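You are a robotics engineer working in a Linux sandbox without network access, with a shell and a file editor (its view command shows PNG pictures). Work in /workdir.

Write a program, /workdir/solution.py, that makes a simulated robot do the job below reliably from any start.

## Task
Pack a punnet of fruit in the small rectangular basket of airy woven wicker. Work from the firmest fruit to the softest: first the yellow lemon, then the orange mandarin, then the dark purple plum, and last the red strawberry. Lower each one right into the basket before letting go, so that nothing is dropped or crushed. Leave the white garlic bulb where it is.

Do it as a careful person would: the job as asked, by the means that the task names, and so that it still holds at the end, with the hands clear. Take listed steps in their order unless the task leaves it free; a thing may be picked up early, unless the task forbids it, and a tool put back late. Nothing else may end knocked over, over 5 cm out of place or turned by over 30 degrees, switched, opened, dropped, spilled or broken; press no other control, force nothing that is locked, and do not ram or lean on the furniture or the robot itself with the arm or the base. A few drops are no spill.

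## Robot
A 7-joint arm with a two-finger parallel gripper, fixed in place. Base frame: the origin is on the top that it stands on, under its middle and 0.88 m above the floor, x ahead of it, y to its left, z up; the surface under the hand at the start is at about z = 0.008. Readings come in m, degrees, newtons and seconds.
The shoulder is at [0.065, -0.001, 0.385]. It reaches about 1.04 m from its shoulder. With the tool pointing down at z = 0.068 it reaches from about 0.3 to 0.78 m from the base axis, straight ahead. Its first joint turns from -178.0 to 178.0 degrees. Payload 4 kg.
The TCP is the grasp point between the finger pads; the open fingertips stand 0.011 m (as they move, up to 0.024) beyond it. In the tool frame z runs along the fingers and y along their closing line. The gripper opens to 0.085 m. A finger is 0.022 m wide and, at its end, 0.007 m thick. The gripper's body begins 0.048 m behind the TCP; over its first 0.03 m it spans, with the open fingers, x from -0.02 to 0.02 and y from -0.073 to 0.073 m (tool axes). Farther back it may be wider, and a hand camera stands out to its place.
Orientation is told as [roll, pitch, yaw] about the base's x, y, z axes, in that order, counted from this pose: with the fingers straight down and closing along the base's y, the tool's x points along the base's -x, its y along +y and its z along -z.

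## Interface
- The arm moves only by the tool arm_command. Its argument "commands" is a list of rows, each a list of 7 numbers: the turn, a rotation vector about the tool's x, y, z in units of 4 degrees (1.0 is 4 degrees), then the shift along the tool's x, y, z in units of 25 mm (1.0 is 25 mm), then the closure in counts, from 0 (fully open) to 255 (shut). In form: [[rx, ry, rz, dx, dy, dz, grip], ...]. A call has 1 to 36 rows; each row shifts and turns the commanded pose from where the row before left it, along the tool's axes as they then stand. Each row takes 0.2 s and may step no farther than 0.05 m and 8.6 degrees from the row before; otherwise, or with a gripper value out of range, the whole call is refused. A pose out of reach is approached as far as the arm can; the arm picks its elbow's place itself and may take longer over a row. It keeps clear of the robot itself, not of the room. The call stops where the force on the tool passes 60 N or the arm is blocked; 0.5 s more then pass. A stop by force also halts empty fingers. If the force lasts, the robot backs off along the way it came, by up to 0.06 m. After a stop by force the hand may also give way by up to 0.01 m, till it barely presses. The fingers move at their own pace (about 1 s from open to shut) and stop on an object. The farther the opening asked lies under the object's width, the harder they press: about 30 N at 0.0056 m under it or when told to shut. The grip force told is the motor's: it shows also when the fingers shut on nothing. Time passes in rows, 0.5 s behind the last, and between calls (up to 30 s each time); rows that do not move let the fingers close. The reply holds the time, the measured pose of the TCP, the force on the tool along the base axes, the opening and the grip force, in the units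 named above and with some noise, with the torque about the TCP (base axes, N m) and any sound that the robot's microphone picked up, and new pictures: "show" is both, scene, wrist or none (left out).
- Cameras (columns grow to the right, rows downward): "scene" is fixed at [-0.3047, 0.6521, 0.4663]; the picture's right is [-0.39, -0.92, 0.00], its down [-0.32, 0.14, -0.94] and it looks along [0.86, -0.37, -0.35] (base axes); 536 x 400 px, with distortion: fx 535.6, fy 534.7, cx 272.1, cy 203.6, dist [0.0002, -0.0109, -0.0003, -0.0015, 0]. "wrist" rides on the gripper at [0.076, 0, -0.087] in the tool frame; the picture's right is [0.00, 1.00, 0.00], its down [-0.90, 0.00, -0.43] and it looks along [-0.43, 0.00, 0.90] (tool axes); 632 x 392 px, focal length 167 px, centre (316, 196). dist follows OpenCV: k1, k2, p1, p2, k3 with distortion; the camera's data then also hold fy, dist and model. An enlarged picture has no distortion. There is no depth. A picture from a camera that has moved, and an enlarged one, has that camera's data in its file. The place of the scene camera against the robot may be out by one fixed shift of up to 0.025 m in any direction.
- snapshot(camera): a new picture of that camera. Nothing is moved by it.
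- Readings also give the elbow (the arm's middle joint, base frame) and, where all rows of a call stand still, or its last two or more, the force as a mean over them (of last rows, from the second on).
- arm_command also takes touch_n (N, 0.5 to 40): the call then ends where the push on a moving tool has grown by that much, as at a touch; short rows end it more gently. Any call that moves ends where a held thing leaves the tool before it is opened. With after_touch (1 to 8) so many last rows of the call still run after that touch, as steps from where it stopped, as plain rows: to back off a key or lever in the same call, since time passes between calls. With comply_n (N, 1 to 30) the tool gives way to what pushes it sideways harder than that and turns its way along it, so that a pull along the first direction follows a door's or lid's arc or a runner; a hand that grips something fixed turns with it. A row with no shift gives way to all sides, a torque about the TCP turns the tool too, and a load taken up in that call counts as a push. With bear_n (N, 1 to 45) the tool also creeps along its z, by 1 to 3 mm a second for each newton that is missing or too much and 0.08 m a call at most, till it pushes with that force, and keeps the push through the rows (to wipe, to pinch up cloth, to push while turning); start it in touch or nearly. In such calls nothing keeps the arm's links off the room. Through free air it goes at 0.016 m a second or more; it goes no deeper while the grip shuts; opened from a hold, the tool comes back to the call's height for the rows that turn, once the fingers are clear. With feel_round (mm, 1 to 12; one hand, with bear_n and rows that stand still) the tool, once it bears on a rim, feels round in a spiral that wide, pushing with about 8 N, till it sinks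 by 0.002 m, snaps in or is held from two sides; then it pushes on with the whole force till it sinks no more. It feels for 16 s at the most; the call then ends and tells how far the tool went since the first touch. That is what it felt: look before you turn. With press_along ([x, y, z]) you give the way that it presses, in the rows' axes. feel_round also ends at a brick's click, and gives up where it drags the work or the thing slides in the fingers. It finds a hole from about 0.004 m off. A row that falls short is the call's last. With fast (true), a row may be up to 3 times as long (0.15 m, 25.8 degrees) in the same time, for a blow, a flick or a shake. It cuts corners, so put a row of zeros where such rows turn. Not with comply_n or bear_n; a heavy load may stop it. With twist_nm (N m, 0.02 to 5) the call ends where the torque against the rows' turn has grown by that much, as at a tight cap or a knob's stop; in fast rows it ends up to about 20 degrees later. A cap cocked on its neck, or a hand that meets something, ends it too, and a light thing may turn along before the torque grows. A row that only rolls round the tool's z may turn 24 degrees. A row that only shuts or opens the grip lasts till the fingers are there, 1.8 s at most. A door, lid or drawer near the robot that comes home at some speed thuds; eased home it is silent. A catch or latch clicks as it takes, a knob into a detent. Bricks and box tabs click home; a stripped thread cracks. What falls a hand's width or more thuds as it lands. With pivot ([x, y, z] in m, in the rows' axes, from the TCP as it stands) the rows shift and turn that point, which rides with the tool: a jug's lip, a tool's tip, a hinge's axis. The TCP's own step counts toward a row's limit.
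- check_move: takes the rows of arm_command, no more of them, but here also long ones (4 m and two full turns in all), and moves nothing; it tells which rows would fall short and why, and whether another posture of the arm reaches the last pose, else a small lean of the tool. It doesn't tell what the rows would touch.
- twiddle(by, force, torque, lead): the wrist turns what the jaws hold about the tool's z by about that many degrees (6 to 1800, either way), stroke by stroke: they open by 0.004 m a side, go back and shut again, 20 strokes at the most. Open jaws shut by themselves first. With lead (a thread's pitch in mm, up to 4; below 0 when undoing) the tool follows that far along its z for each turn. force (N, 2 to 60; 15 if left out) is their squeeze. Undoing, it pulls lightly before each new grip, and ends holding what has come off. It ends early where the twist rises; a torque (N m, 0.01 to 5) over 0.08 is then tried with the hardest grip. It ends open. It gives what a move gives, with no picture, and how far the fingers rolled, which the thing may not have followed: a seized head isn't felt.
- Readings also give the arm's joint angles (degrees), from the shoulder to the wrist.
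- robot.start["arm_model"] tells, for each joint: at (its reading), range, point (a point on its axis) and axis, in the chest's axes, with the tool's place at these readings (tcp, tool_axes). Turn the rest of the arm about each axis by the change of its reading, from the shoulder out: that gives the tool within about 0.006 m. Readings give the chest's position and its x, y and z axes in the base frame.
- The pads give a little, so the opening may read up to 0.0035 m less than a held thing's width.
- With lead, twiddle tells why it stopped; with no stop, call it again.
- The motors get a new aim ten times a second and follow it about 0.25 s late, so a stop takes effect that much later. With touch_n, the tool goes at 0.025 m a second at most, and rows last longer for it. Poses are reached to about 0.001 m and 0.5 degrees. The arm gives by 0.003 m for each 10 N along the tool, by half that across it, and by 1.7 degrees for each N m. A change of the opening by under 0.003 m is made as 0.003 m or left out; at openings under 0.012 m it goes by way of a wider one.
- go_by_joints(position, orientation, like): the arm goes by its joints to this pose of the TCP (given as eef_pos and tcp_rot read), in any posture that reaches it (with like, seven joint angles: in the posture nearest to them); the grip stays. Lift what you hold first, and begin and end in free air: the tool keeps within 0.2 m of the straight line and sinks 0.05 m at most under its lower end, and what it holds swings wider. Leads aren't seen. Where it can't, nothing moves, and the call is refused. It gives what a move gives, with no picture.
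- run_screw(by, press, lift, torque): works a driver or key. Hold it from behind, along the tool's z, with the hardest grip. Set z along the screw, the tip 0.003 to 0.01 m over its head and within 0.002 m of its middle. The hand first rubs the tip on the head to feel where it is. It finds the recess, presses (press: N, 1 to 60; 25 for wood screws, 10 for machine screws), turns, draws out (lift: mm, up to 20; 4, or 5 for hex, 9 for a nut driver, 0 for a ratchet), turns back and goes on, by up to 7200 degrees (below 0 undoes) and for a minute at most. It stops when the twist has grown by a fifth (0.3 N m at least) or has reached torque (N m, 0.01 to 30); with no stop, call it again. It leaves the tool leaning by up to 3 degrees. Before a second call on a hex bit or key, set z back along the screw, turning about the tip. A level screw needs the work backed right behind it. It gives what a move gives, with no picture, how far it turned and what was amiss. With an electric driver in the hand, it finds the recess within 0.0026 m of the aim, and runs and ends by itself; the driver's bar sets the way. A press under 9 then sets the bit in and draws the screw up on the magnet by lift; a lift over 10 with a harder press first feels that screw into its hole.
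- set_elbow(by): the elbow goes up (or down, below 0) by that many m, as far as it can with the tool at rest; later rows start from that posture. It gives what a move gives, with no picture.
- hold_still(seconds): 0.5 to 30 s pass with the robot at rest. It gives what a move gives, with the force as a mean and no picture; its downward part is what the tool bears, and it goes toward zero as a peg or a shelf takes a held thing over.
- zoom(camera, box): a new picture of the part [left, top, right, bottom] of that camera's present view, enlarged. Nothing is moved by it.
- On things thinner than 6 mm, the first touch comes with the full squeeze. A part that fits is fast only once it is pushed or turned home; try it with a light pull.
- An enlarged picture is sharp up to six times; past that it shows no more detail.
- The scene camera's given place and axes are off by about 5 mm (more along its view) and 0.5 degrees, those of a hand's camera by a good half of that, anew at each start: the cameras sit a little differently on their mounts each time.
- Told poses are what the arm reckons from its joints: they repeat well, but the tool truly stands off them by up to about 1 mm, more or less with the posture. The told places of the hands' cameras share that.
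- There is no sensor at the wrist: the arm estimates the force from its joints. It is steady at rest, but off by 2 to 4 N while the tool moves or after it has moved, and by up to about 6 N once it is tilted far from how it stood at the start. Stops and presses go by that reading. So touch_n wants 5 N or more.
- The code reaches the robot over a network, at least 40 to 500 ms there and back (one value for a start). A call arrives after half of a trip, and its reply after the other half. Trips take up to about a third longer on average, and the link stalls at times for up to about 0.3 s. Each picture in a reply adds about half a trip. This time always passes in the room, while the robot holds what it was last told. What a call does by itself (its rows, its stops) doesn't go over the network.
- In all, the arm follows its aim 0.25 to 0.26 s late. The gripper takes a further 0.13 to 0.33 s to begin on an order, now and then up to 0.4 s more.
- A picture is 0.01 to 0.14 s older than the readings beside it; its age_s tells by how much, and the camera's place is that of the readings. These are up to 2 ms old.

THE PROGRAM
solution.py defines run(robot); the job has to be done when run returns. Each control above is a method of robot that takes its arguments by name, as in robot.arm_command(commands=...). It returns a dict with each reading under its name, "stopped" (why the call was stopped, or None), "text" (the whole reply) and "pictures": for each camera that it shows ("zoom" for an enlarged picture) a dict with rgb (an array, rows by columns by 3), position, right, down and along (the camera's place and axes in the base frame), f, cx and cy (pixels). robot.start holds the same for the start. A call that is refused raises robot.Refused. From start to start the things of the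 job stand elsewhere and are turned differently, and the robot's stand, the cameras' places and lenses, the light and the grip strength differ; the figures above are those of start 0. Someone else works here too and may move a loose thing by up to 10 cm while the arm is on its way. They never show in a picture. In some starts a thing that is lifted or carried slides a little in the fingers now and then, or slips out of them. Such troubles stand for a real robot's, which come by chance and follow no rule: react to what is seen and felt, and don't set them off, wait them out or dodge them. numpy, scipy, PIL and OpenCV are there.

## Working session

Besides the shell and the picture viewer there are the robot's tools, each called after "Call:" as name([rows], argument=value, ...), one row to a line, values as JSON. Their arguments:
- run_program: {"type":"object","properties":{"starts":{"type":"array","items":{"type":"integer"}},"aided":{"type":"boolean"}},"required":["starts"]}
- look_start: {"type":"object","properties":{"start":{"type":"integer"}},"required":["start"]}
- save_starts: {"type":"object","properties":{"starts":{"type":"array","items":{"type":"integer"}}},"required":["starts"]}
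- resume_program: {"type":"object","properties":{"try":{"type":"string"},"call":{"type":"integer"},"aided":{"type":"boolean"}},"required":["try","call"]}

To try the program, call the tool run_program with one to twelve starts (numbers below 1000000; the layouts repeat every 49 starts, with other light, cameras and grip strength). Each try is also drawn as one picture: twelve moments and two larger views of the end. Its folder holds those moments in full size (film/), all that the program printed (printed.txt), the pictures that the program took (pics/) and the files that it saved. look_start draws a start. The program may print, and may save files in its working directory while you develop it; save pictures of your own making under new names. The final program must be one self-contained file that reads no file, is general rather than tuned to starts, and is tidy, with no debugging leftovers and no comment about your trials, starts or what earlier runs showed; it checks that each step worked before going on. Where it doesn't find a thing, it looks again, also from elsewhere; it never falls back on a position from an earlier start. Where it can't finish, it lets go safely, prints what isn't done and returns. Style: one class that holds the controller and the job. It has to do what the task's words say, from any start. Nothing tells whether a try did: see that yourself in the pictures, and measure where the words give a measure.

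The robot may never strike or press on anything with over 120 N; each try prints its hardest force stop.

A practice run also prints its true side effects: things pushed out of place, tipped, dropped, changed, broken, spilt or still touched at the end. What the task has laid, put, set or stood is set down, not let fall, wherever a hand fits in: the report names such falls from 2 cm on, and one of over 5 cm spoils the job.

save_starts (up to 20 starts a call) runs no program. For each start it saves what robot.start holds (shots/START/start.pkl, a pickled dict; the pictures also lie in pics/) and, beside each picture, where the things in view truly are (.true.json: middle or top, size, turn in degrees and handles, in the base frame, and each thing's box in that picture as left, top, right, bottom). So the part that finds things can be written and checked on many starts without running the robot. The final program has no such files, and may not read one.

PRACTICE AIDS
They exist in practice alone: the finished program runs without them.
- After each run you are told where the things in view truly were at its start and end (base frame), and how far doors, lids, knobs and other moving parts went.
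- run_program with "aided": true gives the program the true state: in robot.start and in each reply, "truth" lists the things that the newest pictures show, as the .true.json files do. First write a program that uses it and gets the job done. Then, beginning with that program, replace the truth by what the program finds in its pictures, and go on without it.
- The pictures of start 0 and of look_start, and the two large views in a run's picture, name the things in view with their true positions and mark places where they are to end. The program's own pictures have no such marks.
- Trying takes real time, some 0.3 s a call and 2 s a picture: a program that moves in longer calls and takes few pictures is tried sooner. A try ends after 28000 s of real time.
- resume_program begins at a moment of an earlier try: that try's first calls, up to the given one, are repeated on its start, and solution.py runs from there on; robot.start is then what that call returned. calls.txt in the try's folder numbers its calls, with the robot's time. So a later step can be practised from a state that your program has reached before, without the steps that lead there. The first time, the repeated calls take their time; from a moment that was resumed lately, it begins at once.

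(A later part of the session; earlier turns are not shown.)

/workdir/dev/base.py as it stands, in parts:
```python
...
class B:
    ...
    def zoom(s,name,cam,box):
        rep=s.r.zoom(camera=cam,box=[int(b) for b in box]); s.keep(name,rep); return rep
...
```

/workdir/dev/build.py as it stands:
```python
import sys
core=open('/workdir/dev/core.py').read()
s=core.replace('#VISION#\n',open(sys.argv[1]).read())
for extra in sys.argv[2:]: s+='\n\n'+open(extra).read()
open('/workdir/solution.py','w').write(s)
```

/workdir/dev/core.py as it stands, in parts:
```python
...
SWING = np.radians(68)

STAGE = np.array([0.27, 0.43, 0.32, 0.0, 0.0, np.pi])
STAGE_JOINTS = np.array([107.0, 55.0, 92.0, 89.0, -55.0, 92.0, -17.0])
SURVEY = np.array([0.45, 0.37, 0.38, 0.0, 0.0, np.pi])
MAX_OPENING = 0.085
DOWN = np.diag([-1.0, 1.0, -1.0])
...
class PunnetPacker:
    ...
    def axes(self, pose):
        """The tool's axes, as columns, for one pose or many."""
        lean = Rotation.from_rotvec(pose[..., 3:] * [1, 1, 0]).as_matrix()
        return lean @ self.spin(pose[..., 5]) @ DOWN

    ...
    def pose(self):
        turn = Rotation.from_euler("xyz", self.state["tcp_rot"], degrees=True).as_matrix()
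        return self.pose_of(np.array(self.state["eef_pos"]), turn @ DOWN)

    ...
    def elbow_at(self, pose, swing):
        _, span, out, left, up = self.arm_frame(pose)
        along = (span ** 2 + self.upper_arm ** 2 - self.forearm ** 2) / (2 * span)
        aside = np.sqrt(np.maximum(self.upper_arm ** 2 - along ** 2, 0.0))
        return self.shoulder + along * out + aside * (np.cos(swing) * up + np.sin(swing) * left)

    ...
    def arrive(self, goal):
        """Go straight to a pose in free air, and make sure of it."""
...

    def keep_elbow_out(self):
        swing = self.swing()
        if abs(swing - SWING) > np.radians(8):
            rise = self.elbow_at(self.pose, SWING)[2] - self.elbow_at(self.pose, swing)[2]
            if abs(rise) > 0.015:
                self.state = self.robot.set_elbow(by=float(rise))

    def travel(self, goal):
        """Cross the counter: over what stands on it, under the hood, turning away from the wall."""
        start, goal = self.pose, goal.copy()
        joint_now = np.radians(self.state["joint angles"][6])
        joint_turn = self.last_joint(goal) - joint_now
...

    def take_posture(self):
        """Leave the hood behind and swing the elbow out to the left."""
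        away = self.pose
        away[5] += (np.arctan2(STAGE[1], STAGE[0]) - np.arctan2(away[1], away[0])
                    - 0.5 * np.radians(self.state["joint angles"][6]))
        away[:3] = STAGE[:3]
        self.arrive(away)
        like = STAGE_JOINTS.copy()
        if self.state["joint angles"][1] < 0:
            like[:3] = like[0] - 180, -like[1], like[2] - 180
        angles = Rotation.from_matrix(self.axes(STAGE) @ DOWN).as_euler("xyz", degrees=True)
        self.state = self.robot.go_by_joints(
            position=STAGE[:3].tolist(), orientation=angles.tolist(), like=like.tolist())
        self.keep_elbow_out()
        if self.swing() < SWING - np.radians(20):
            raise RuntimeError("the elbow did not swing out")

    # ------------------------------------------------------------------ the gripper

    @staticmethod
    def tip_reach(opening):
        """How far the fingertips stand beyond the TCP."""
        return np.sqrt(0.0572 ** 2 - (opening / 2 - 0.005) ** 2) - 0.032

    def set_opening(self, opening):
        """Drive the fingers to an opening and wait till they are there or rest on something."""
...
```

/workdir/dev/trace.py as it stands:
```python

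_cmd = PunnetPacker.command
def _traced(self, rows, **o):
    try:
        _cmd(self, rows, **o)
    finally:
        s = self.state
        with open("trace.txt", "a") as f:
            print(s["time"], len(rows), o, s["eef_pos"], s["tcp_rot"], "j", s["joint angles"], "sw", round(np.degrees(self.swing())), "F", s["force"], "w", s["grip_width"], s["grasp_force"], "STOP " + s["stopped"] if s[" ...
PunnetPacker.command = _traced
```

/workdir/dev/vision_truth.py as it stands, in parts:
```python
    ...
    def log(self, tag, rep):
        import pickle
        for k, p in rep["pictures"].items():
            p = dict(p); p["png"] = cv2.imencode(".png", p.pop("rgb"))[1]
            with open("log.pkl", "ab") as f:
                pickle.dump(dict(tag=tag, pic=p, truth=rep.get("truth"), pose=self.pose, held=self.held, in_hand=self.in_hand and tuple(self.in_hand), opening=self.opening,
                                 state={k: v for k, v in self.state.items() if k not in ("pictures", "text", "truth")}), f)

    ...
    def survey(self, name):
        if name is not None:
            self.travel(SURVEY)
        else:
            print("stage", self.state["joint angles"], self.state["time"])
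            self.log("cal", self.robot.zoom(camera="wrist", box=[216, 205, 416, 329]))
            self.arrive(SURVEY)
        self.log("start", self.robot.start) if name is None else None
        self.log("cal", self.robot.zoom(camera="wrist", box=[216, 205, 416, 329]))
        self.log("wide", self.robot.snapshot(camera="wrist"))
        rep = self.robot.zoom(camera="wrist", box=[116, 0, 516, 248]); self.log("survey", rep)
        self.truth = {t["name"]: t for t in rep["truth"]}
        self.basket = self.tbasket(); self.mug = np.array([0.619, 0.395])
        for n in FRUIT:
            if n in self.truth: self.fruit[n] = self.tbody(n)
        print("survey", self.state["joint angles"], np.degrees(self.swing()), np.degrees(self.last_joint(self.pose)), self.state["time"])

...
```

```bash
cd /workdir; python3 - <<'E'
s=open('dev/core.py').read()
s=s.replace('''STAGE = np.array([0.27, 0.43, 0.32, 0.0, 0.0, np.pi])
STAGE_JOINTS = np.array([107.0, 55.0, 92.0, 89.0, -55.0, 92.0, -17.0])
SURVEY = np.array([0.45, 0.37, 0.38, 0.0, 0.0, np.pi])
''','''STAGE = np.array([0.27, 0.43, 0.32])
SURVEY = np.array([0.45, 0.37, 0.38, 0.0, 0.0, np.pi])
SURVEY_JOINTS = np.array([77.0, 53.0, 86.0, 67.0, -53.0, 101.0, -8.0])
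''')
a=s.index('    def take_posture'); b=s.index('    # ------------------------------------------------------------------ the gripper')
s=s[:a]+'''    def take_posture(self):
        """Leave the hood behind, then go to the survey pose with the elbow swung out to the left."""
        away = self.pose
        away[5] += (np.arctan2(STAGE[1], STAGE[0]) - np.arctan2(away[1], away[0])
                    - 0.5 * np.radians(self.state["joint angles"][6]))
        away[:3] = STAGE
        self.arrive(away)
        like = SURVEY_JOINTS.copy()
        if self.state["joint angles"][1] < 0:
            like[:3] = like[0] - 180, -like[1], like[2] - 180
        angles = Rotation.from_matrix(self.axes(SURVEY) @ DOWN).as_euler("xyz", degrees=True)
        self.state = self.robot.go_by_joints(
            position=SURVEY[:3].tolist(), orientation=angles.tolist(), like=like.tolist())
        if self.state["stopped"] or self.swing() < SWING / 2:
            raise RuntimeError("the elbow did not swing out")

'''+s[b:]
s=s.replace('''    def keep_elbow_out(self):
        swing = self.swing()
        if abs(swing - SWING) > np.radians(8):
            rise = self.elbow_at(self.pose, SWING)[2] - self.elbow_at(self.pose, swing)[2]
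            if abs(rise) > 0.015:
                self.state = self.robot.set_elbow(by=float(rise))
''','''    def keep_elbow_out(self):
        """Restore the elbow's swing, here or else in mid counter, where it has more room."""
        for place in (None, SURVEY[:2]):
            if abs(self.swing() - SWING) < np.radians(9):
                return
            if place is not None:
                self.travel(np.r_[place, self.pose[2], 0.0, 0.0, self.pose[5]])
            rise = self.elbow_at(self.pose, SWING)[2] - self.elbow_at(self.pose, self.swing())[2]
            if abs(rise) > 0.015:
                self.state = self.robot.set_elbow(by=float(rise))
''')
open('dev/core.py','w').write(s)
s=open('dev/vision_truth.py').read()
s=s.replace('''            self.log("cal", self.robot.zoom(camera="wrist", box=[216, 205, 416, 329]))
            self.arrive(SURVEY)
''','''            self.arrive(SURVEY)
''')
open('dev/vision_truth.py','w').write(s)
E
python3 dev/build.py dev/vision_truth.py dev/trace.py
```

```text
(no output)
```

Call:
run_program(starts=[1,3,5,8,12,18], aided=true)

```text
start 1: the program ran to its end; ended at 157 s after 120 calls; force stops 0; side effects: none; picture: runs/011_start1/film.png
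truly, at the start (base frame, m): lemon middle [0.331, 0.469, 0.036], turned 3.0 degrees; condiment basket middle [0.662, 0.12, 0.035], turned -90.0 degrees; mandarin middle [0.244, 0.639, 0.031], turned 114.0 degrees; plum middle [0.356, 0.326, 0.035], turned -63.0 degrees; strawberry middle [0.484, 0.678, 0.021], turned 30.0 degrees; toaster lever middle [0.359, -0.187, 0.157], slid to -0.0 (shut 0.0, open 0.076); toaster middle [0.379, -0.163, 0.125], turned -40.0 degrees; garlic middle [0.3, 0.23, 0.023], turned -90.0 degrees; toaster board middle [0.365, -0.18, 0.015], turned -130.0 degrees
truly, at the end (base frame, m): lemon middle [0.659, 0.051, 0.033], turned -179.0 degrees; condiment basket middle [0.662, 0.12, 0.035], turned -90.0 degrees; mandarin middle [0.649, 0.188, 0.027], turned 34.0 degrees; plum middle [0.683, 0.122, 0.031], turned -96.0 degrees; strawberry middle [0.642, 0.119, 0.017], turned 148.0 degrees; red mug middle [0.619, 0.395, 0.058], turned -60.0 degrees; garlic middle [0.3, 0.23, 0.023], turned -90.0 degrees; toaster middle [0.379, -0.163, 0.125], turned -40.0 degrees; small glass middle [0.62, 0.5, 0.036], turned -90.0 degrees; toaster board middle [0.365, -0.18, 0.015], turned -130.0 degrees
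truly, parts that move: toaster lever slides from 0 (shut) to 76 (open) mm: -0 at the start, -0 to -0 on the way, -0 at the end; tap spout turns from -10 (shut) to 70 (open) degrees: 0 at the start, 0 to 0 on the way, 0 at the end
stage [-106.6, -51.3, -98.1, 65.1, -51.7, 99.4, -7.8] 8.7
survey [-106.6, -51.3, -98.1, 65.1, -51.7, 99.4, -7.8] 63.747643328411705 -7.1185113585128725 8.7
lemon held 0.0553 12.8 lean [   0.    0. -177.] j7 -7.8 25.2
   basket [ 0.662  0.12  -1.571] j7 -142.1 -144 swing 78 {} 33.8
lemon: setting it down with 6 mm of room
   basket [ 0.662  0.12  -1.571] j7 -156.1 -163 swing 87 {} 35.4
   basket [ 0.662  0.12  -1.571] j7 -145.5 -144 swing 59 {'lemon': ([69.0, -3.0, 33.0], 22)} 48.7
mandarin held 0.0588 9.4 lean [ 0. -0. 80.] j7 -148.0 63.4
   basket [ 0.662  0.12  -1.571] j7 -142.8 -144 swing 72 {'lemon': ([69.0, -3.0, 33.0], 22)} 72.2
mandarin: setting it down with 8 mm of room
   basket [ 0.662  0.12  -1.571] j7 -148.0 -149 swing 67 {'lemon': ([69.0, -3.0, 33.0], 22)} 73.8
   basket [ 0.662  0.12  -1.571] j7 -142.9 -144 swing 71 {'lemon': ([69.0, -3.0, 33.0], 22), 'mandarin': ([-68.0, -13.0, 27.0], 0)} 85.3
plum held 0.0479 8.0 lean [-0.  0. 20.] j7 -143.2 99.2
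   basket [ 0.662  0.12  -1.571] j7 -143.2 -145 swing 72 {'lemon': ([69.0, -3.0, 33.0], 22), 'mandarin': ([-68.0, -13.0, 27.0], 0)} 104.1
plum: setting it down with 6 mm of room
   basket [ 0.662  0.12  -1.571] j7 -153.4 -155 swing 74 {'lemon': ([69.0, -3.0, 33.0], 22), 'mandarin': ([-68.0, -13.0, 27.0], 0)} 105.8
   basket [ 0.662  0.12  -1.571] j7 -143.1 -144 swing 72 {'lemon': ([69.0, -3.0, 33.0], 22), 'mandarin': ([-68.0, -13.0, 27.0], 0), 'plum': ([-2.0, 21.0, 31.0], 15)} 116.8
strawberry held 0.0259 2.5 lean [  13.   -8. -120.] j7 16.9 132.3
   basket [ 0.662  0.12  -1.571] j7 -142.7 -145 swing 75 {'lemon': ([69.0, -3.0, 33.0], 22), 'mandarin': ([-68.0, -13.0, 27.0], 0), 'plum': ([-2.0, 21.0, 31.0], 15)} 144.1
strawberry: setting it down with 7 mm of room
   basket [ 0.662  0.12  -1.571] j7 -154.8 -158 swing 77 {'lemon': ([69.0, -3.0, 33.0], 22), 'mandarin': ([-68.0, -13.0, 27.0], 0), 'plum': ([-2.0, 21.0, 31.0], 15)} 145.7
   basket [ 0.662  0.12  -1.571] j7 -143.1 -145 swing 75 {'lemon': ([69.0, -3.0, 33.0], 22), 'mandarin': ([-68.0, -13.0, 27.0], 0), 'plum': ([-2.0, 21.0, 31.0], 15), 'strawberry': ([1.0, -20.0, 17.0], 0)} 156.7
packed ['lemon', 'mandarin', 'plum', 'strawberry']

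start 3: the program ran to its end; ended at 203 s after 120 calls; force stops 0; side effects: none; picture: runs/011_start3/film.png
truly, at the start (base frame, m): lemon middle [0.408, 0.467, 0.036], turned -58.0 degrees; condiment basket middle [0.528, 0.171, 0.035], turned -28.0 degrees; mandarin middle [0.578, 0.671, 0.031], turned 12.0 degrees; plum middle [0.291, 0.474, 0.035], turned -45.0 degrees; strawberry middle [0.32, 0.405, 0.021], turned -41.0 degrees; toaster lever middle [0.359, -0.187, 0.157], slid to -0.0 (shut 0.0, open 0.076); toaster middle [0.379, -0.163, 0.125], turned -40.0 degrees; garlic middle [0.3, 0.23, 0.023], turned -90.0 degrees; toaster board middle [0.365, -0.18, 0.015], turned -130.0 degrees; large serving tray middle [0.534, -0.334, 0.175], turned -135.0 degrees
truly, at the end (base frame, m): lemon middle [0.587, 0.134, 0.033], turned -118.0 degrees; condiment basket middle [0.528, 0.171, 0.035], turned -28.0 degrees; mandarin middle [0.465, 0.192, 0.027], turned -162.0 degrees; plum middle [0.536, 0.195, 0.031], turned -96.0 degrees; strawberry middle [0.523, 0.151, 0.017], turned -68.0 degrees; red mug middle [0.619, 0.395, 0.058], turned -60.0 degrees; garlic middle [0.3, 0.23, 0.023], turned -90.0 degrees; small glass middle [0.62, 0.5, 0.036], turned -90.0 degrees; toaster middle [0.379, -0.163, 0.125], turned -40.0 degrees
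truly, parts that move: toaster lever slides from 0 (shut) to 76 (open) mm: -0 at the start, -0 to -0 on the way, -0 at the end; tap spout turns from -10 (shut) to 70 (open) degrees: 0 at the start, 0 to 0 on the way, 0 at the end
stage [77.2, 49.9, 81.8, 68.3, -50.1, 97.9, -9.3] 9.4
survey [77.2, 49.9, 81.8, 68.3, -50.1, 97.9, -9.3] 61.533157582063026 -7.530832524136332 9.4
lemon held 0.0548 15.2 lean [  0.  -0. 122.] j7 -68.0 31.8
   basket [ 0.528  0.171 -0.489] j7 -97.1 -99 swing 75 {} 38.8
lemon: setting it down with 7 mm of room
   basket [ 0.528  0.171 -0.489] j7 -81.4 -83 swing 79 {} 42.2
   basket [ 0.528  0.171 -0.489] j7 -99.8 -99 swing 65 {'lemon': ([69.0, -5.0, 33.0], 22)} 59.4
mandarin held 0.0592 5.5 lean [  19.  -15. -129.] j7 11.8 79.6
   basket [ 0.528  0.171 -0.489] j7 -96.9 -99 swing 75 {'lemon': ([69.0, -5.0, 33.0], 22)} 92.6
mandarin: setting it down with 9 mm of room
   basket [ 0.528  0.171 -0.489] j7 -92.5 -94 swing 71 {'lemon': ([69.0, -5.0, 33.0], 22)} 96.0
   basket [ 0.528  0.171 -0.489] j7 -97.1 -99 swing 75 {'lemon': ([69.0, -5.0, 33.0], 22), 'mandarin': ([-65.0, -11.0, 27.0], 0)} 111.8
plum held 0.0452 4.6 lean [ 0. -0. 92.] j7 -99.3 135.6
   basket [ 0.528  0.171 -0.489] j7 -97.2 -99 swing 76 {'lemon': ([69.0, -5.0, 33.0], 22), 'mandarin': ([-65.0, -11.0, 27.0], 0)} 143.3
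plum: setting it down with 7 mm of room
   basket [ 0.528  0.171 -0.489] j7 -90.6 -91 swing 72 {'lemon': ([69.0, -5.0, 33.0], 22), 'mandarin': ([-65.0, -11.0, 27.0], 0)} 147.6
   basket [ 0.528  0.171 -0.489] j7 -97.1 -99 swing 75 {'lemon': ([69.0, -5.0, 33.0], 22), 'mandarin': ([-65.0, -11.0, 27.0], 0), 'plum': ([-4.0, 25.0, 31.0], 0)} 163.6
strawberry held 0.0272 3.4 lean [-0. -0. 82.] j7 -96.2 177.7
   basket [ 0.528  0.171 -0.489] j7 -96.7 -99 swing 74 {'lemon': ([69.0, -5.0, 33.0], 22), 'mandarin': ([-65.0, -11.0, 27.0], 0), 'plum': ([-4.0, 25.0, 31.0], 0)} 183.6
strawberry: setting it down with 7 mm of room
   basket [ 0.528  0.171 -0.489] j7 -83.8 -85 swing 75 {'lemon': ([69.0, -5.0, 33.0], 22), 'mandarin': ([-65.0, -11.0, 27.0], 0), 'plum': ([-4.0, 25.0, 31.0], 0)} 187.1
   basket [ 0.528  0.171 -0.489] j7 -97.1 -99 swing 74 {'lemon': ([69.0, -5.0, 33.0], 22), 'mandarin': ([-65.0, -11.0, 27.0], 0), 'plum': ([-4.0, 25.0, 31.0], 0), 'strawberry': ([5.0, -20.0, 17.0], 0)} 202.5
packed ['lemon', 'mandarin', 'plum', 'strawberry']

start 5: the program ran to its end; ended at 148 s after 114 calls; force stops 0; side effects: plum broken; picture: runs/011_start5/film.png
truly, at the start (base frame, m): lemon middle [0.314, 0.611, 0.036], turned -127.0 degrees; condiment basket middle [0.484, 0.196, 0.035], turned 3.0 degrees; mandarin middle [0.381, 0.388, 0.031], turned -167.0 degrees; plum middle [0.481, 0.415, 0.035], turned 126.0 degrees; strawberry middle [0.535, 0.664, 0.021], turned 61.0 degrees; toaster lever middle [0.359, -0.187, 0.157], slid to -0.0 (shut 0.0, open 0.076); toaster middle [0.379, -0.163, 0.125], turned -40.0 degrees; garlic middle [0.3, 0.23, 0.023], turned -90.0 degrees; toaster board middle [0.365, -0.18, 0.015], turned -130.0 degrees
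truly, at the end (base frame, m): lemon middle [0.549, 0.207, 0.032], turned 99.0 degrees; condiment basket middle [0.484, 0.196, 0.035], turned 3.0 degrees; mandarin middle [0.417, 0.207, 0.027], turned -180.0 degrees; plum middle [0.481, 0.174, 0.031], turned 122.0 degrees; strawberry middle [0.485, 0.223, 0.017], turned -80.0 degrees; red mug middle [0.619, 0.395, 0.058], turned -60.0 degrees; garlic middle [0.3, 0.23, 0.023], turned -90.0 degrees; small glass middle [0.62, 0.5, 0.036], turned -90.0 degrees; toaster middle [0.379, -0.163, 0.125], turned -40.0 degrees
truly, parts that move: toaster lever slides from 0 (shut) to 76 (open) mm: -0 at the start, -0 to -0 on the way, -0 at the end; tap spout turns from -10 (shut) to 70 (open) degrees: 0 at the start, 0 to 0 on the way, 0 at the end
stage [77.4, 50.0, 82.0, 68.3, -49.9, 97.9, -8.9] 9.6
survey [77.4, 50.0, 82.0, 68.3, -49.9, 97.9, -8.9] 61.62658168102739 -7.983070759408559 9.6
lemon held 0.056 6.4 lean [   0.    0. -127.] j7 12.8 24.7
   basket [0.484 0.196 0.052] j7 -64.6 -68 swing 78 {} 32.6
lemon: setting it down with 7 mm of room
   basket [0.484 0.196 0.052] j7 -44.8 -46 swing 79 {} 34.5
   basket [0.484 0.196 0.052] j7 -67.8 -69 swing 67 {'lemon': ([65.0, 8.0, 32.0], 28)} 48.0
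mandarin held 0.06 5.8 lean [  0.  -0. 103.] j7 -71.3 58.1
   basket [0.484 0.196 0.052] j7 -67.3 -69 swing 68 {'lemon': ([65.0, 8.0, 32.0], 28)} 62.3
mandarin: setting it down with 8 mm of room
   basket [0.484 0.196 0.052] j7 -59.6 -60 swing 65 {'lemon': ([65.0, 8.0, 32.0], 28)} 64.2
   basket [0.484 0.196 0.052] j7 -67.4 -68 swing 67 {'lemon': ([65.0, 8.0, 32.0], 28), 'mandarin': ([-66.0, 14.0, 27.0], 0)} 76.6
plum held 0.0395 5.0 lean [ -0.  -0. 113.] j7 -70.2 93.6
   basket [0.484 0.196 0.052] j7 -67.8 -69 swing 68 {'lemon': ([65.0, 8.0, 32.0], 28), 'mandarin': ([-66.0, 14.0, 27.0], 0)} 98.4
plum: setting it down with 8 mm of room
   basket [0.484 0.196 0.052] j7 -43.5 -45 swing 67 {'lemon': ([65.0, 8.0, 32.0], 28), 'mandarin': ([-66.0, 14.0, 27.0], 0)} 100.5
   basket [0.484 0.196 0.052] j7 -67.9 -69 swing 68 {'lemon': ([65.0, 8.0, 32.0], 28), 'mandarin': ([-66.0, 14.0, 27.0], 0), 'plum': ([-4.0, -22.0, 31.0], 0)} 112.4
strawberry held 0.0253 5.8 lean [  17.  -13. -127.] j7 20.4 126.3
   basket [0.484 0.196 0.052] j7 -67.8 -69 swing 67 {'lemon': ([65.0, 8.0, 32.0], 28), 'mandarin': ([-66.0, 14.0, 27.0], 0), 'plum': ([-4.0, -22.0, 31.0], 0)} 133.6
strawberry: setting it down with 6 mm of room
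   basket [0.484 0.196 0.052] j7 -58.3 -60 swing 68 {'lemon': ([65.0, 8.0, 32.0], 28), 'mandarin': ([-66.0, 14.0, 27.0], 0), 'plum': ([-4.0, -22.0, 31.0], 0)} 135.4
   basket [0.484 0.196 0.052] j7 -68.0 -69 swing 67 {'lemon': ([65.0, 8.0, 32.0], 28), 'mandarin': ([-66.0, 14.0, 27.0], 0), 'plum': ([-4.0, -22.0, 31.0], 0), 'strawberry': ([2.0, 27.0, 17.0], 0)} 147.8
packed ['lemon', 'mandarin', 'plum', 'strawberry']

start 8: the program ran to its end; ended at 216 s after 125 calls; force stops 0; side effects: strawberry broken; picture: runs/011_start8/film.png
truly, at the start (base frame, m): lemon middle [0.24, 0.487, 0.036], turned 87.0 degrees; condiment basket middle [0.536, 0.166, 0.035], turned 19.0 degrees; mandarin middle [0.429, 0.673, 0.031], turned 36.0 degrees; plum middle [0.42, 0.488, 0.035], turned 36.0 degrees; strawberry middle [0.535, 0.547, 0.021], turned 80.0 degrees; toaster lever middle [0.359, -0.187, 0.157], slid to -0.0 (shut 0.0, open 0.076); toaster middle [0.379, -0.163, 0.125], turned -40.0 degrees; garlic middle [0.3, 0.23, 0.023], turned -90.0 degrees
truly, at the end (base frame, m): lemon middle [0.603, 0.184, 0.033], turned -71.0 degrees; condiment basket middle [0.536, 0.166, 0.035], turned 19.0 degrees; mandarin middle [0.468, 0.16, 0.027], turned -89.0 degrees; plum middle [0.538, 0.144, 0.031], turned 5.0 degrees; strawberry middle [0.531, 0.19, 0.017], turned -39.0 degrees; red mug middle [0.619, 0.395, 0.058], turned -60.0 degrees; garlic middle [0.3, 0.23, 0.023], turned -90.0 degrees; small glass middle [0.62, 0.5, 0.036], turned -90.0 degrees; toaster middle [0.379, -0.163, 0.125], turned -40.0 degrees
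truly, parts that move: toaster lever slides from 0 (shut) to 76 (open) mm: -0 at the start, -0 to -0 on the way, -0 at the end; tap spout turns from -10 (shut) to 70 (open) degrees: 0 at the start, 0 to 0 on the way, 0 at the end
stage [77.3, 50.0, 81.9, 67.9, -49.8, 98.2, -9.2] 10.6
survey [77.3, 50.0, 81.9, 67.9, -49.8, 98.2, -9.2] 61.613861874804336 -8.203477768172565 10.6
lemon held 0.0548 16.9 lean [  0.   0. -93.] j7 64.9 33.0
   basket [0.536 0.166 0.332] j7 -44.9 -49 swing 81 {} 43.3
lemon: setting it down with 6 mm of room
   basket [0.536 0.166 0.332] j7 -25.0 -25 swing 80 {} 46.6
   basket [0.536 0.166 0.332] j7 -47.7 -49 swing 70 {'lemon': ([69.0, -5.0, 33.0], 22)} 64.3
mandarin held 0.0583 13.9 lean [  11.   -6. -121.] j7 17.3 86.9
   basket [0.536 0.166 0.332] j7 -47.0 -49 swing 69 {'lemon': ([69.0, -5.0, 33.0], 22)} 95.1
mandarin: setting it down with 8 mm of room
   basket [0.536 0.166 0.332] j7 -43.8 -46 swing 69 {'lemon': ([69.0, -5.0, 33.0], 22)} 98.2
   basket [0.536 0.166 0.332] j7 -47.6 -49 swing 69 {'lemon': ([69.0, -5.0, 33.0], 22), 'mandarin': ([-66.0, 16.0, 27.0], 0)} 115.9
plum held 0.0495 4.9 lean [ -0.  -0. 149.] j7 -45.8 132.1
   basket [0.536 0.166 0.332] j7 -47.7 -49 swing 69 {'lemon': ([69.0, -5.0, 33.0], 22), 'mandarin': ([-66.0, 16.0, 27.0], 0)} 137.9
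plum: setting it down with 6 mm of room
   basket [0.536 0.166 0.332] j7 -23.6 -25 swing 67 {'lemon': ([69.0, -5.0, 33.0], 22), 'mandarin': ([-66.0, 16.0, 27.0], 0)} 142.0
   basket [0.536 0.166 0.332] j7 -47.8 -49 swing 69 {'lemon': ([69.0, -5.0, 33.0], 22), 'mandarin': ([-66.0, 16.0, 27.0], 0), 'plum': ([-5.0, -21.0, 31.0], 0)} 158.0
moved strawberry 2 [0.535 0.547 0.021] [0.492 0.517 0.021] 168.2
strawberry: the strawberry has been moved
moved strawberry 1 [0.492 0.517 0.021] [0.461 0.496 0.021] 172.0
strawberry: the strawberry has been moved
strawberry held 0.0229 4.6 lean [  -0.    0. -151.] j7 9.8 188.8
   basket [0.536 0.166 0.332] j7 -47.5 -49 swing 69 {'lemon': ([69.0, -5.0, 33.0], 22), 'mandarin': ([-66.0, 16.0, 27.0], 0), 'plum': ([-5.0, -21.0, 31.0], 0)} 195.6
strawberry: setting it down with 7 mm of room
   basket [0.536 0.166 0.332] j7 -36.4 -38 swing 68 {'lemon': ([69.0, -5.0, 33.0], 22), 'mandarin': ([-66.0, 16.0, 27.0], 0), 'plum': ([-5.0, -21.0, 31.0], 0)} 198.9
   basket [0.536 0.166 0.332] j7 -46.8 -48 swing 69 {'lemon': ([69.0, -5.0, 33.0], 22), 'mandarin': ([-66.0, 16.0, 27.0], 0), 'plum': ([-5.0, -21.0, 31.0], 0), 'strawberry': ([3.0, 24.0, 17.0], 0)} 214.9
packed ['lemon', 'mandarin', 'plum', 'strawberry']

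start 12: the program ran to its end; ended at 153 s after 119 calls; force stops 0; side effects: plum broken; picture: runs/011_start12/film.png
truly, at the start (base frame, m): lemon middle [0.338, 0.538, 0.036], turned -163.0 degrees; condiment basket middle [0.662, 0.12, 0.035], turned -90.0 degrees; mandarin middle [0.477, 0.626, 0.031], turned 72.0 degrees; plum middle [0.387, 0.429, 0.035], turned -106.0 degrees; strawberry middle [0.258, 0.413, 0.021], turned -46.0 degrees; garlic middle [0.3, 0.23, 0.023], turned -90.0 degrees
truly, at the end (base frame, m): lemon middle [0.665, 0.056, 0.032], turned -1.0 degrees; condiment basket middle [0.662, 0.12, 0.035], turned -90.0 degrees; mandarin middle [0.648, 0.186, 0.027], turned 1.0 degrees; plum middle [0.685, 0.13, 0.031], turned -151.0 degrees; strawberry middle [0.638, 0.119, 0.017], turned -91.0 degrees; red mug middle [0.619, 0.395, 0.058], turned -60.0 degrees; garlic middle [0.3, 0.23, 0.023], turned -90.0 degrees; toaster middle [0.379, -0.163, 0.125], turned -40.0 degrees; small glass middle [0.62, 0.5, 0.036], turned -90.0 degrees; toaster lever middle [0.359, -0.187, 0.157], slid to -0.0 (shut 0.0, open 0.076); toaster board middle [0.365, -0.18, 0.015], turned -130.0 degrees
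truly, parts that move: toaster lever slides from 0 (shut) to 76 (open) mm: -0 at the start, -0 to -0 on the way, -0 at the end; tap spout turns from -10 (shut) to 70 (open) degrees: 0 at the start, 0 to 0 on the way, 0 at the end
stage [77.0, 50.1, 81.7, 67.8, -49.8, 98.3, -9.2] 6.6
survey [77.0, 50.1, 81.7, 67.8, -49.8, 98.3, -9.2] 61.71948105813777 -7.571895598245694 6.6
lemon held 0.0549 15.6 lean [  -0.   -0. -163.] j7 -8.0 23.8
   basket [ 0.662  0.12  -1.571] j7 -142.8 -144 swing 78 {} 32.9
lemon: setting it down with 6 mm of room
   basket [ 0.662  0.12  -1.571] j7 -155.7 -161 swing 86 {} 34.6
   basket [ 0.662  0.12  -1.571] j7 -146.1 -144 swing 58 {'lemon': ([64.0, 3.0, 32.0], 30)} 47.7
mandarin held 0.0609 5.5 lean [ 5. -3. 70.] j7 -154.8 60.9
   basket [ 0.662  0.12  -1.571] j7 -143.7 -144 swing 68 {'lemon': ([64.0, 3.0, 32.0], 30)} 69.2
mandarin: setting it down with 8 mm of room
   basket [ 0.662  0.12  -1.571] j7 -147.5 -146 swing 61 {'lemon': ([64.0, 3.0, 32.0], 30)} 71.2
   basket [ 0.662  0.12  -1.571] j7 -143.5 -144 swing 68 {'lemon': ([64.0, 3.0, 32.0], 30), 'mandarin': ([-66.0, -14.0, 27.0], 0)} 83.0
plum held 0.0411 5.9 lean [ 0.  0. 40.] j7 -142.9 100.0
   basket [ 0.662  0.12  -1.571] j7 -143.6 -144 swing 68 {'lemon': ([64.0, 3.0, 32.0], 30), 'mandarin': ([-66.0, -14.0, 27.0], 0)} 105.5
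plum: setting it down with 5 mm of room
   basket [ 0.662  0.12  -1.571] j7 -153.2 -154 swing 71 {'lemon': ([64.0, 3.0, 32.0], 30), 'mandarin': ([-66.0, -14.0, 27.0], 0)} 107.3
   basket [ 0.662  0.12  -1.571] j7 -143.6 -144 swing 68 {'lemon': ([64.0, 3.0, 32.0], 30), 'mandarin': ([-66.0, -14.0, 27.0], 0), 'plum': ([-10.0, 23.0, 31.0], 15)} 118.9
strawberry held 0.0279 2.7 lean [ 0. -0. 40.] j7 -142.9 130.7
   basket [ 0.662  0.12  -1.571] j7 -143.9 -144 swing 68 {'lemon': ([64.0, 3.0, 32.0], 30), 'mandarin': ([-66.0, -14.0, 27.0], 0), 'plum': ([-10.0, 23.0, 31.0], 15)} 139.1
strawberry: setting it down with 5 mm of room
   basket [ 0.662  0.12  -1.571] j7 -160.6 -161 swing 71 {'lemon': ([64.0, 3.0, 32.0], 30), 'mandarin': ([-66.0, -14.0, 27.0], 0), 'plum': ([-10.0, 23.0, 31.0], 15)} 141.8
   basket [ 0.662  0.12  -1.571] j7 -143.9 -144 swing 68 {'lemon': ([64.0, 3.0, 32.0], 30), 'mandarin': ([-66.0, -14.0, 27.0], 0), 'plum': ([-10.0, 23.0, 31.0], 15), 'strawberry': ([1.0, -24.0, 17.0], 0)} 153.2
packed ['lemon', 'mandarin', 'plum', 'strawberry']

start 18: the program ran to its end; ended at 176 s after 118 calls; force stops 0; side effects: none; picture: runs/011_start18/film.png
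truly, at the start (base frame, m): lemon middle [0.246, 0.467, 0.036], turned -63.0 degrees; condiment basket middle [0.662, 0.12, 0.035], turned -90.0 degrees; mandarin middle [0.569, 0.613, 0.031], turned -134.0 degrees; plum middle [0.388, 0.426, 0.035], turned 160.0 degrees; strawberry middle [0.275, 0.633, 0.021], turned 10.0 degrees; garlic middle [0.3, 0.23, 0.023], turned -90.0 degrees; red mug middle [0.619, 0.395, 0.058], turned -60.0 degrees; toaster middle [0.379, -0.163, 0.125], turned -40.0 degrees; toaster lever middle [0.359, -0.187, 0.157], slid to -0.0 (shut 0.0, open 0.076)
truly, at the end (base frame, m): lemon middle [0.659, 0.052, 0.033], turned -178.0 degrees; condiment basket middle [0.662, 0.12, 0.035], turned -90.0 degrees; mandarin middle [0.645, 0.187, 0.027], turned 163.0 degrees; plum middle [0.69, 0.122, 0.031], turned 108.0 degrees; strawberry middle [0.642, 0.117, 0.017], turned -72.0 degrees; red mug middle [0.619, 0.395, 0.058], turned -60.0 degrees; garlic middle [0.3, 0.23, 0.023], turned -90.0 degrees; toaster middle [0.379, -0.163, 0.125], turned -40.0 degrees; small glass middle [0.62, 0.5, 0.036], turned -90.0 degrees; toaster lever middle [0.359, -0.187, 0.157], slid to -0.0 (shut 0.0, open 0.076); toaster board middle [0.365, -0.18, 0.015], turned -130.0 degrees
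truly, parts that move: toaster lever slides from 0 (shut) to 76 (open) mm: -0 at the start, -0 to -0 on the way, -0 at the end; tap spout turns from -10 (shut) to 70 (open) degrees: 0 at the start, 0 to 0 on the way, 0 at the end
stage [77.3, 49.7, 81.5, 68.3, -49.6, 97.6, -9.2] 8.9
survey [77.3, 49.7, 81.5, 68.3, -49.6, 97.6, -9.2] 61.44882361347197 -8.205638786300417 8.9
lemon held 0.0558 10.3 lean [  0.  -0. 117.] j7 -75.2 25.8
   basket [ 0.662  0.12  -1.571] j7 -142.5 -145 swing 79 {} 32.6
lemon: setting it down with 6 mm of room
   basket [ 0.662  0.12  -1.571] j7 -153.9 -161 swing 87 {} 36.5
   basket [ 0.662  0.12  -1.571] j7 -145.7 -145 swing 59 {'lemon': ([68.0, -3.0, 33.0], 22)} 53.1
mandarin held 0.0595 8.1 lean [12. -9. 60.] j7 -155.2 70.6
   basket [ 0.662  0.12  -1.571] j7 -143.9 -145 swing 69 {'lemon': ([68.0, -3.0, 33.0], 22)} 80.9
mandarin: setting it down with 8 mm of room
   basket [ 0.662  0.12  -1.571] j7 -148.0 -148 swing 64 {'lemon': ([68.0, -3.0, 33.0], 22)} 83.2
   basket [ 0.662  0.12  -1.571] j7 -143.3 -145 swing 69 {'lemon': ([68.0, -3.0, 33.0], 22), 'mandarin': ([-67.0, -17.0, 27.0], 0)} 97.1
plum held 0.0479 5.5 lean [-0. -0. 40.] j7 -142.6 111.8
   basket [ 0.662  0.12  -1.571] j7 -143.7 -145 swing 69 {'lemon': ([68.0, -3.0, 33.0], 22), 'mandarin': ([-67.0, -17.0, 27.0], 0)} 119.5
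plum: setting it down with 7 mm of room
   basket [ 0.662  0.12  -1.571] j7 -154.6 -156 swing 73 {'lemon': ([68.0, -3.0, 33.0], 22), 'mandarin': ([-67.0, -17.0, 27.0], 0)} 121.8
   basket [ 0.662  0.12  -1.571] j7 -143.3 -145 swing 69 {'lemon': ([68.0, -3.0, 33.0], 22), 'mandarin': ([-67.0, -17.0, 27.0], 0), 'plum': ([-2.0, 28.0, 31.0], 0)} 135.3
strawberry held 0.0258 5.6 lean [ 0.  0. 80.] j7 -144.2 151.5
   basket [ 0.662  0.12  -1.571] j7 -143.3 -145 swing 70 {'lemon': ([68.0, -3.0, 33.0], 22), 'mandarin': ([-67.0, -17.0, 27.0], 0), 'plum': ([-2.0, 28.0, 31.0], 0)} 160.0
strawberry: setting it down with 7 mm of room
   basket [ 0.662  0.12  -1.571] j7 -158.3 -160 swing 72 {'lemon': ([68.0, -3.0, 33.0], 22), 'mandarin': ([-67.0, -17.0, 27.0], 0), 'plum': ([-2.0, 28.0, 31.0], 0)} 162.2
   basket [ 0.662  0.12  -1.571] j7 -143.3 -145 swing 69 {'lemon': ([68.0, -3.0, 33.0], 22), 'mandarin': ([-67.0, -17.0, 27.0], 0), 'plum': ([-2.0, 28.0, 31.0], 0), 'strawberry': ([3.0, -20.0, 17.0], 0)} 175.0
packed ['lemon', 'mandarin', 'plum', 'strawberry']
```

```bash
cd /workdir; cat > dev/trace.py <<'E'
class _Traced:
    def __init__(self, robot):
        self._robot, self.start, self.Refused, self._n = robot, robot.start, robot.Refused, 0
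    def __getattr__(self, name):
        def call(**o):
            self._n += 1
            s = getattr(self._robot, name)(**o)
            rows = o.get("commands")
            arg = {k: v for k, v in o.items() if k != "commands"}
            with open("trace.txt", "a") as f:
                if "eef_pos" in s:
                    extra = [l for l in s["text"].split("\n") if not l.startswith(("time", "eef", "tcp", "force", "wrist_t", "grip_w", "grasp_f", "joint", "elbow", "chest"))]
                    print(self._n, s["time"], name[:4], (len(rows), rows[-1][6]) if rows else "", arg, s["eef_pos"], s["tcp_rot"], "j7", s["joint angles"][6], "F", s["force"], "w", s["grip_width"], s["grasp_force"], extra, file=f)
                else:
                    print(self._n, name, arg, file=f)
            return s
        return call
_run = run
def run(robot):
    _run(_Traced(robot))
E
cat runs/011_start5/calls.txt | sed -n 60,80p | tr '\n' ';'; echo; cat runs/011_start12/calls.txt | sed -n 66,84p| tr '\n' ';'; echo;  cat runs/011_start8/calls.txt | sed -n 98,116p| tr '\n' ';'
```

```text
60 79.5 s zoom;61 81.4 s arm_command;62 82.5 s arm_command;63 82.6 s zoom;64 85.5 s arm_command;65 85.7 s zoom;66 87.0 s arm_command;67 88.2 s hold_still;68 89.9 s arm_command;69 91.1 s hold_still;70 92.4 s arm_command;71 93.6 s hold_still;72 93.8 s zoom;73 95.8 s arm_command;74 97.5 s arm_command;75 98.4 s arm_command;76 98.5 s zoom;77 98.8 s zoom;78 100.5 s arm_command;79 100.7 s zoom;80 101.0 s zoom;
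66 88.1 s arm_command;67 88.2 s zoom;68 91.1 s arm_command;69 91.2 s zoom;70 92.8 s arm_command;71 94.1 s arm_command;72 95.2 s hold_still;73 96.4 s hold_still;74 97.5 s hold_still;75 98.9 s arm_command;76 100.0 s hold_still;77 100.2 s zoom;78 102.1 s arm_command;79 105.5 s arm_command;80 105.6 s zoom;81 105.8 s zoom;82 107.3 s arm_command;83 107.4 s zoom;84 107.6 s zoom;
98 172.5 s zoom;99 174.2 s arm_command;100 174.7 s zoom;101 176.2 s arm_command;102 177.6 s arm_command;103 178.1 s zoom;104 180.8 s arm_command;105 181.4 s zoom;106 184.1 s arm_command;107 185.6 s hold_still;108 187.3 s arm_command;109 188.8 s hold_still;110 189.3 s zoom;111 191.8 s arm_command;112 195.6 s arm_command;113 196.1 s zoom;114 196.8 s zoom;115 198.9 s arm_command;116 199.3 s zoom;
```

```bash
cd /workdir; cat > solution.py <<'E'
import numpy as np
def run(robot):
    s = robot.start
    print("start", s["grip_width"], s["grasp_force"], s["eef_pos"], s["tcp_rot"], [t for t in s.get("truth", []) if t["name"] == "plum"])
    def go(op):
        c = int(round(255 * (1 - op / 0.085)))
        s = robot.arm_command(commands=[[0, 0, 0, 0, 0, 0, c]])
        print("ask", op, c, s["time"], s["grip_width"], s["grasp_force"], s["force"])
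        for _ in range(2):
            s = robot.hold_still(seconds=0.5)
            print("     ", s["time"], s["grip_width"], s["grasp_force"], s["force"])
    for op in (0.0455, 0.0422, 0.0389):
        go(op)
        robot.zoom(camera="wrist", box=[236, 170, 396, 290])
E
```

```text
(no output)
```

Call:
resume_program(try="011_start5", call=65, aided=true)

```text
start 5: the program ran to its end; ended at 98 s after 12 calls; force stops 0; side effects: plum broken; plum is still touched; picture: runs/012_start5/film.png
truly, at the start (base frame, m): lemon middle [0.314, 0.611, 0.036], turned -127.0 degrees; condiment basket middle [0.484, 0.196, 0.035], turned 3.0 degrees; mandarin middle [0.381, 0.388, 0.031], turned -167.0 degrees; plum middle [0.481, 0.415, 0.035], turned 126.0 degrees; strawberry middle [0.535, 0.664, 0.021], turned 61.0 degrees; toaster lever middle [0.359, -0.187, 0.157], slid to -0.0 (shut 0.0, open 0.076); toaster middle [0.379, -0.163, 0.125], turned -40.0 degrees; garlic middle [0.3, 0.23, 0.023], turned -90.0 degrees; toaster board middle [0.365, -0.18, 0.015], turned -130.0 degrees
truly, at the end (base frame, m): lemon middle [0.549, 0.207, 0.032], turned 99.0 degrees; condiment basket middle [0.484, 0.196, 0.035], turned 3.0 degrees; mandarin middle [0.417, 0.207, 0.027], turned -180.0 degrees; plum middle [0.48, 0.414, 0.035], turned 127.0 degrees; strawberry middle [0.535, 0.664, 0.021], turned 61.0 degrees; red mug middle [0.619, 0.395, 0.058], turned -60.0 degrees; small glass middle [0.62, 0.5, 0.036], turned -90.0 degrees; garlic middle [0.3, 0.23, 0.023], turned -90.0 degrees
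truly, parts that move: toaster lever slides from 0 (shut) to 76 (open) mm: -0 at the start, -0 to -0 on the way, -0 at the end
start 0.0629 0.1 [0.4799, 0.4153, 0.0441] [0.0, 0.3, 113.1] [{'name': 'plum', 'centre': [0.481, 0.415, 0.035], 'size': [0.051, 0.048, 0.053], 'yaw': 126.0, 'tilt': 0, 'foot_top_z': [0.008, 0.061]}]
ask 0.0455 118 87.0 0.0456 0.1 [0.1, 0.3, 0.7]
      88.2 0.0456 0.2 [0.0, 0.3, 0.8]
      89.4 0.0456 0.5 [-0.1, 0.3, 0.9]
ask 0.0422 128 91.1 0.046 0.0 [0.1, 0.6, 0.0]
      92.3 0.0428 0.1 [0.2, 0.8, 0.0]
      93.5 0.0428 0.0 [0.2, 0.8, 0.0]
ask 0.0389 138 95.2 0.0405 4.0 [0.6, 0.8, 0.4]
      96.3 0.0405 3.4 [0.7, 0.7, 0.4]
      97.5 0.0405 3.5 [0.7, 0.7, 0.7]
```

```bash
cd /workdir; ls runs/012_start5/pics runs/011_start5/pics | head -70 | tr '\n' ' '; cat > dev/logs.py <<'E'
import pickle, cv2, numpy as np
def load(d):
    out=[]
    with open(d+'/log.pkl','rb') as f:
        while True:
            try: r=pickle.load(f)
            except EOFError: break
            r['pic']['rgb']=cv2.imdecode(r['pic']['png'],1); out.append(r)
    return out
def sheet(ims,cols,path,scale=1.0):
    ims=[cv2.resize(i,None,fx=scale,fy=scale,interpolation=cv2.INTER_AREA) if scale!=1 else i for i in ims]
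    h=max(i.shape[0] for i in ims); w=max(i.shape[1] for i in ims)
    out=np.zeros((h*((len(ims)+cols-1)//cols),w*cols,3),np.uint8)
    for k,i in enumerate(ims): out[h*(k//cols):h*(k//cols)+i.shape[0],w*(k%cols):w*(k%cols)+i.shape[1]]=i
    cv2.imwrite(path,out[...,::-1])
def label(im,t):
    im=np.ascontiguousarray(im).copy(); cv2.putText(im,t,(5,20),0,0.6,(0,255,255),2); return im
E
python3 - <<'E'
import sys; sys.path.insert(0,'/workdir/dev')
from logs import *
import glob
L=load('/workdir/runs/011_start5')
ims=[label(r['pic']['rgb'],r['tag']) for r in L if 'plum' in r['tag']][:5]
ims+=[cv2.imread(f)[...,::-1] for f in sorted(glob.glob('/workdir/runs/012_start5/pics/*zoom*.png'))][-3:]
sheet(ims,3,'/workdir/pics/m.png')
E
```

```text
runs/011_start5/pics: 000_scene.json 000_scene.png 000_wrist.json 000_wrist.png 004_zoom.json 004_zoom.png 005_wrist.json 005_wrist.png 006_zoom.json 006_zoom.png 010_zoom.json 010_zoom.png 013_zoom.json 013_zoom.png 016_zoom.json 016_zoom.png 019_zoom.json 019_zoom.png 025_zoom.json 025_zoom.png 026_zoom.json 026_zoom.png 028_zoom.json 028_zoom.png 029_zoom.json 029_zoom.png 032_zoom.json 032_zoom.png 040_zoom.json 040_zoom.png 043_zoom.json 043_zoom.png 046_zoom.json 046_zoom.png 049_zoom.json 049_zoom.png 052_zoom.json 052_zoom.png 056_zoom.json 056_zoom.png 057_zoom.json 057_zoom.png 059_zoom.json 059_zoom.png 060_zoom.json 060_zoom.png 063_zoom.json 063_zoom.png 070_zoom.json 070_zoom.png 072_zoom.json 072_zoom.png 076_zoom.json 076_zoom.png 078_zoom.json 078_zoom.png 087_zoom.json 087_zoom.png 092_zoom.json 092_zoom.png 093_zoom.json 093_zoom.png 095_zoom.json 095_zoom.png 096_zoom.json 096_zoom.png 099_zoom.json 099_zoom.png 106_zoom.json 
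```

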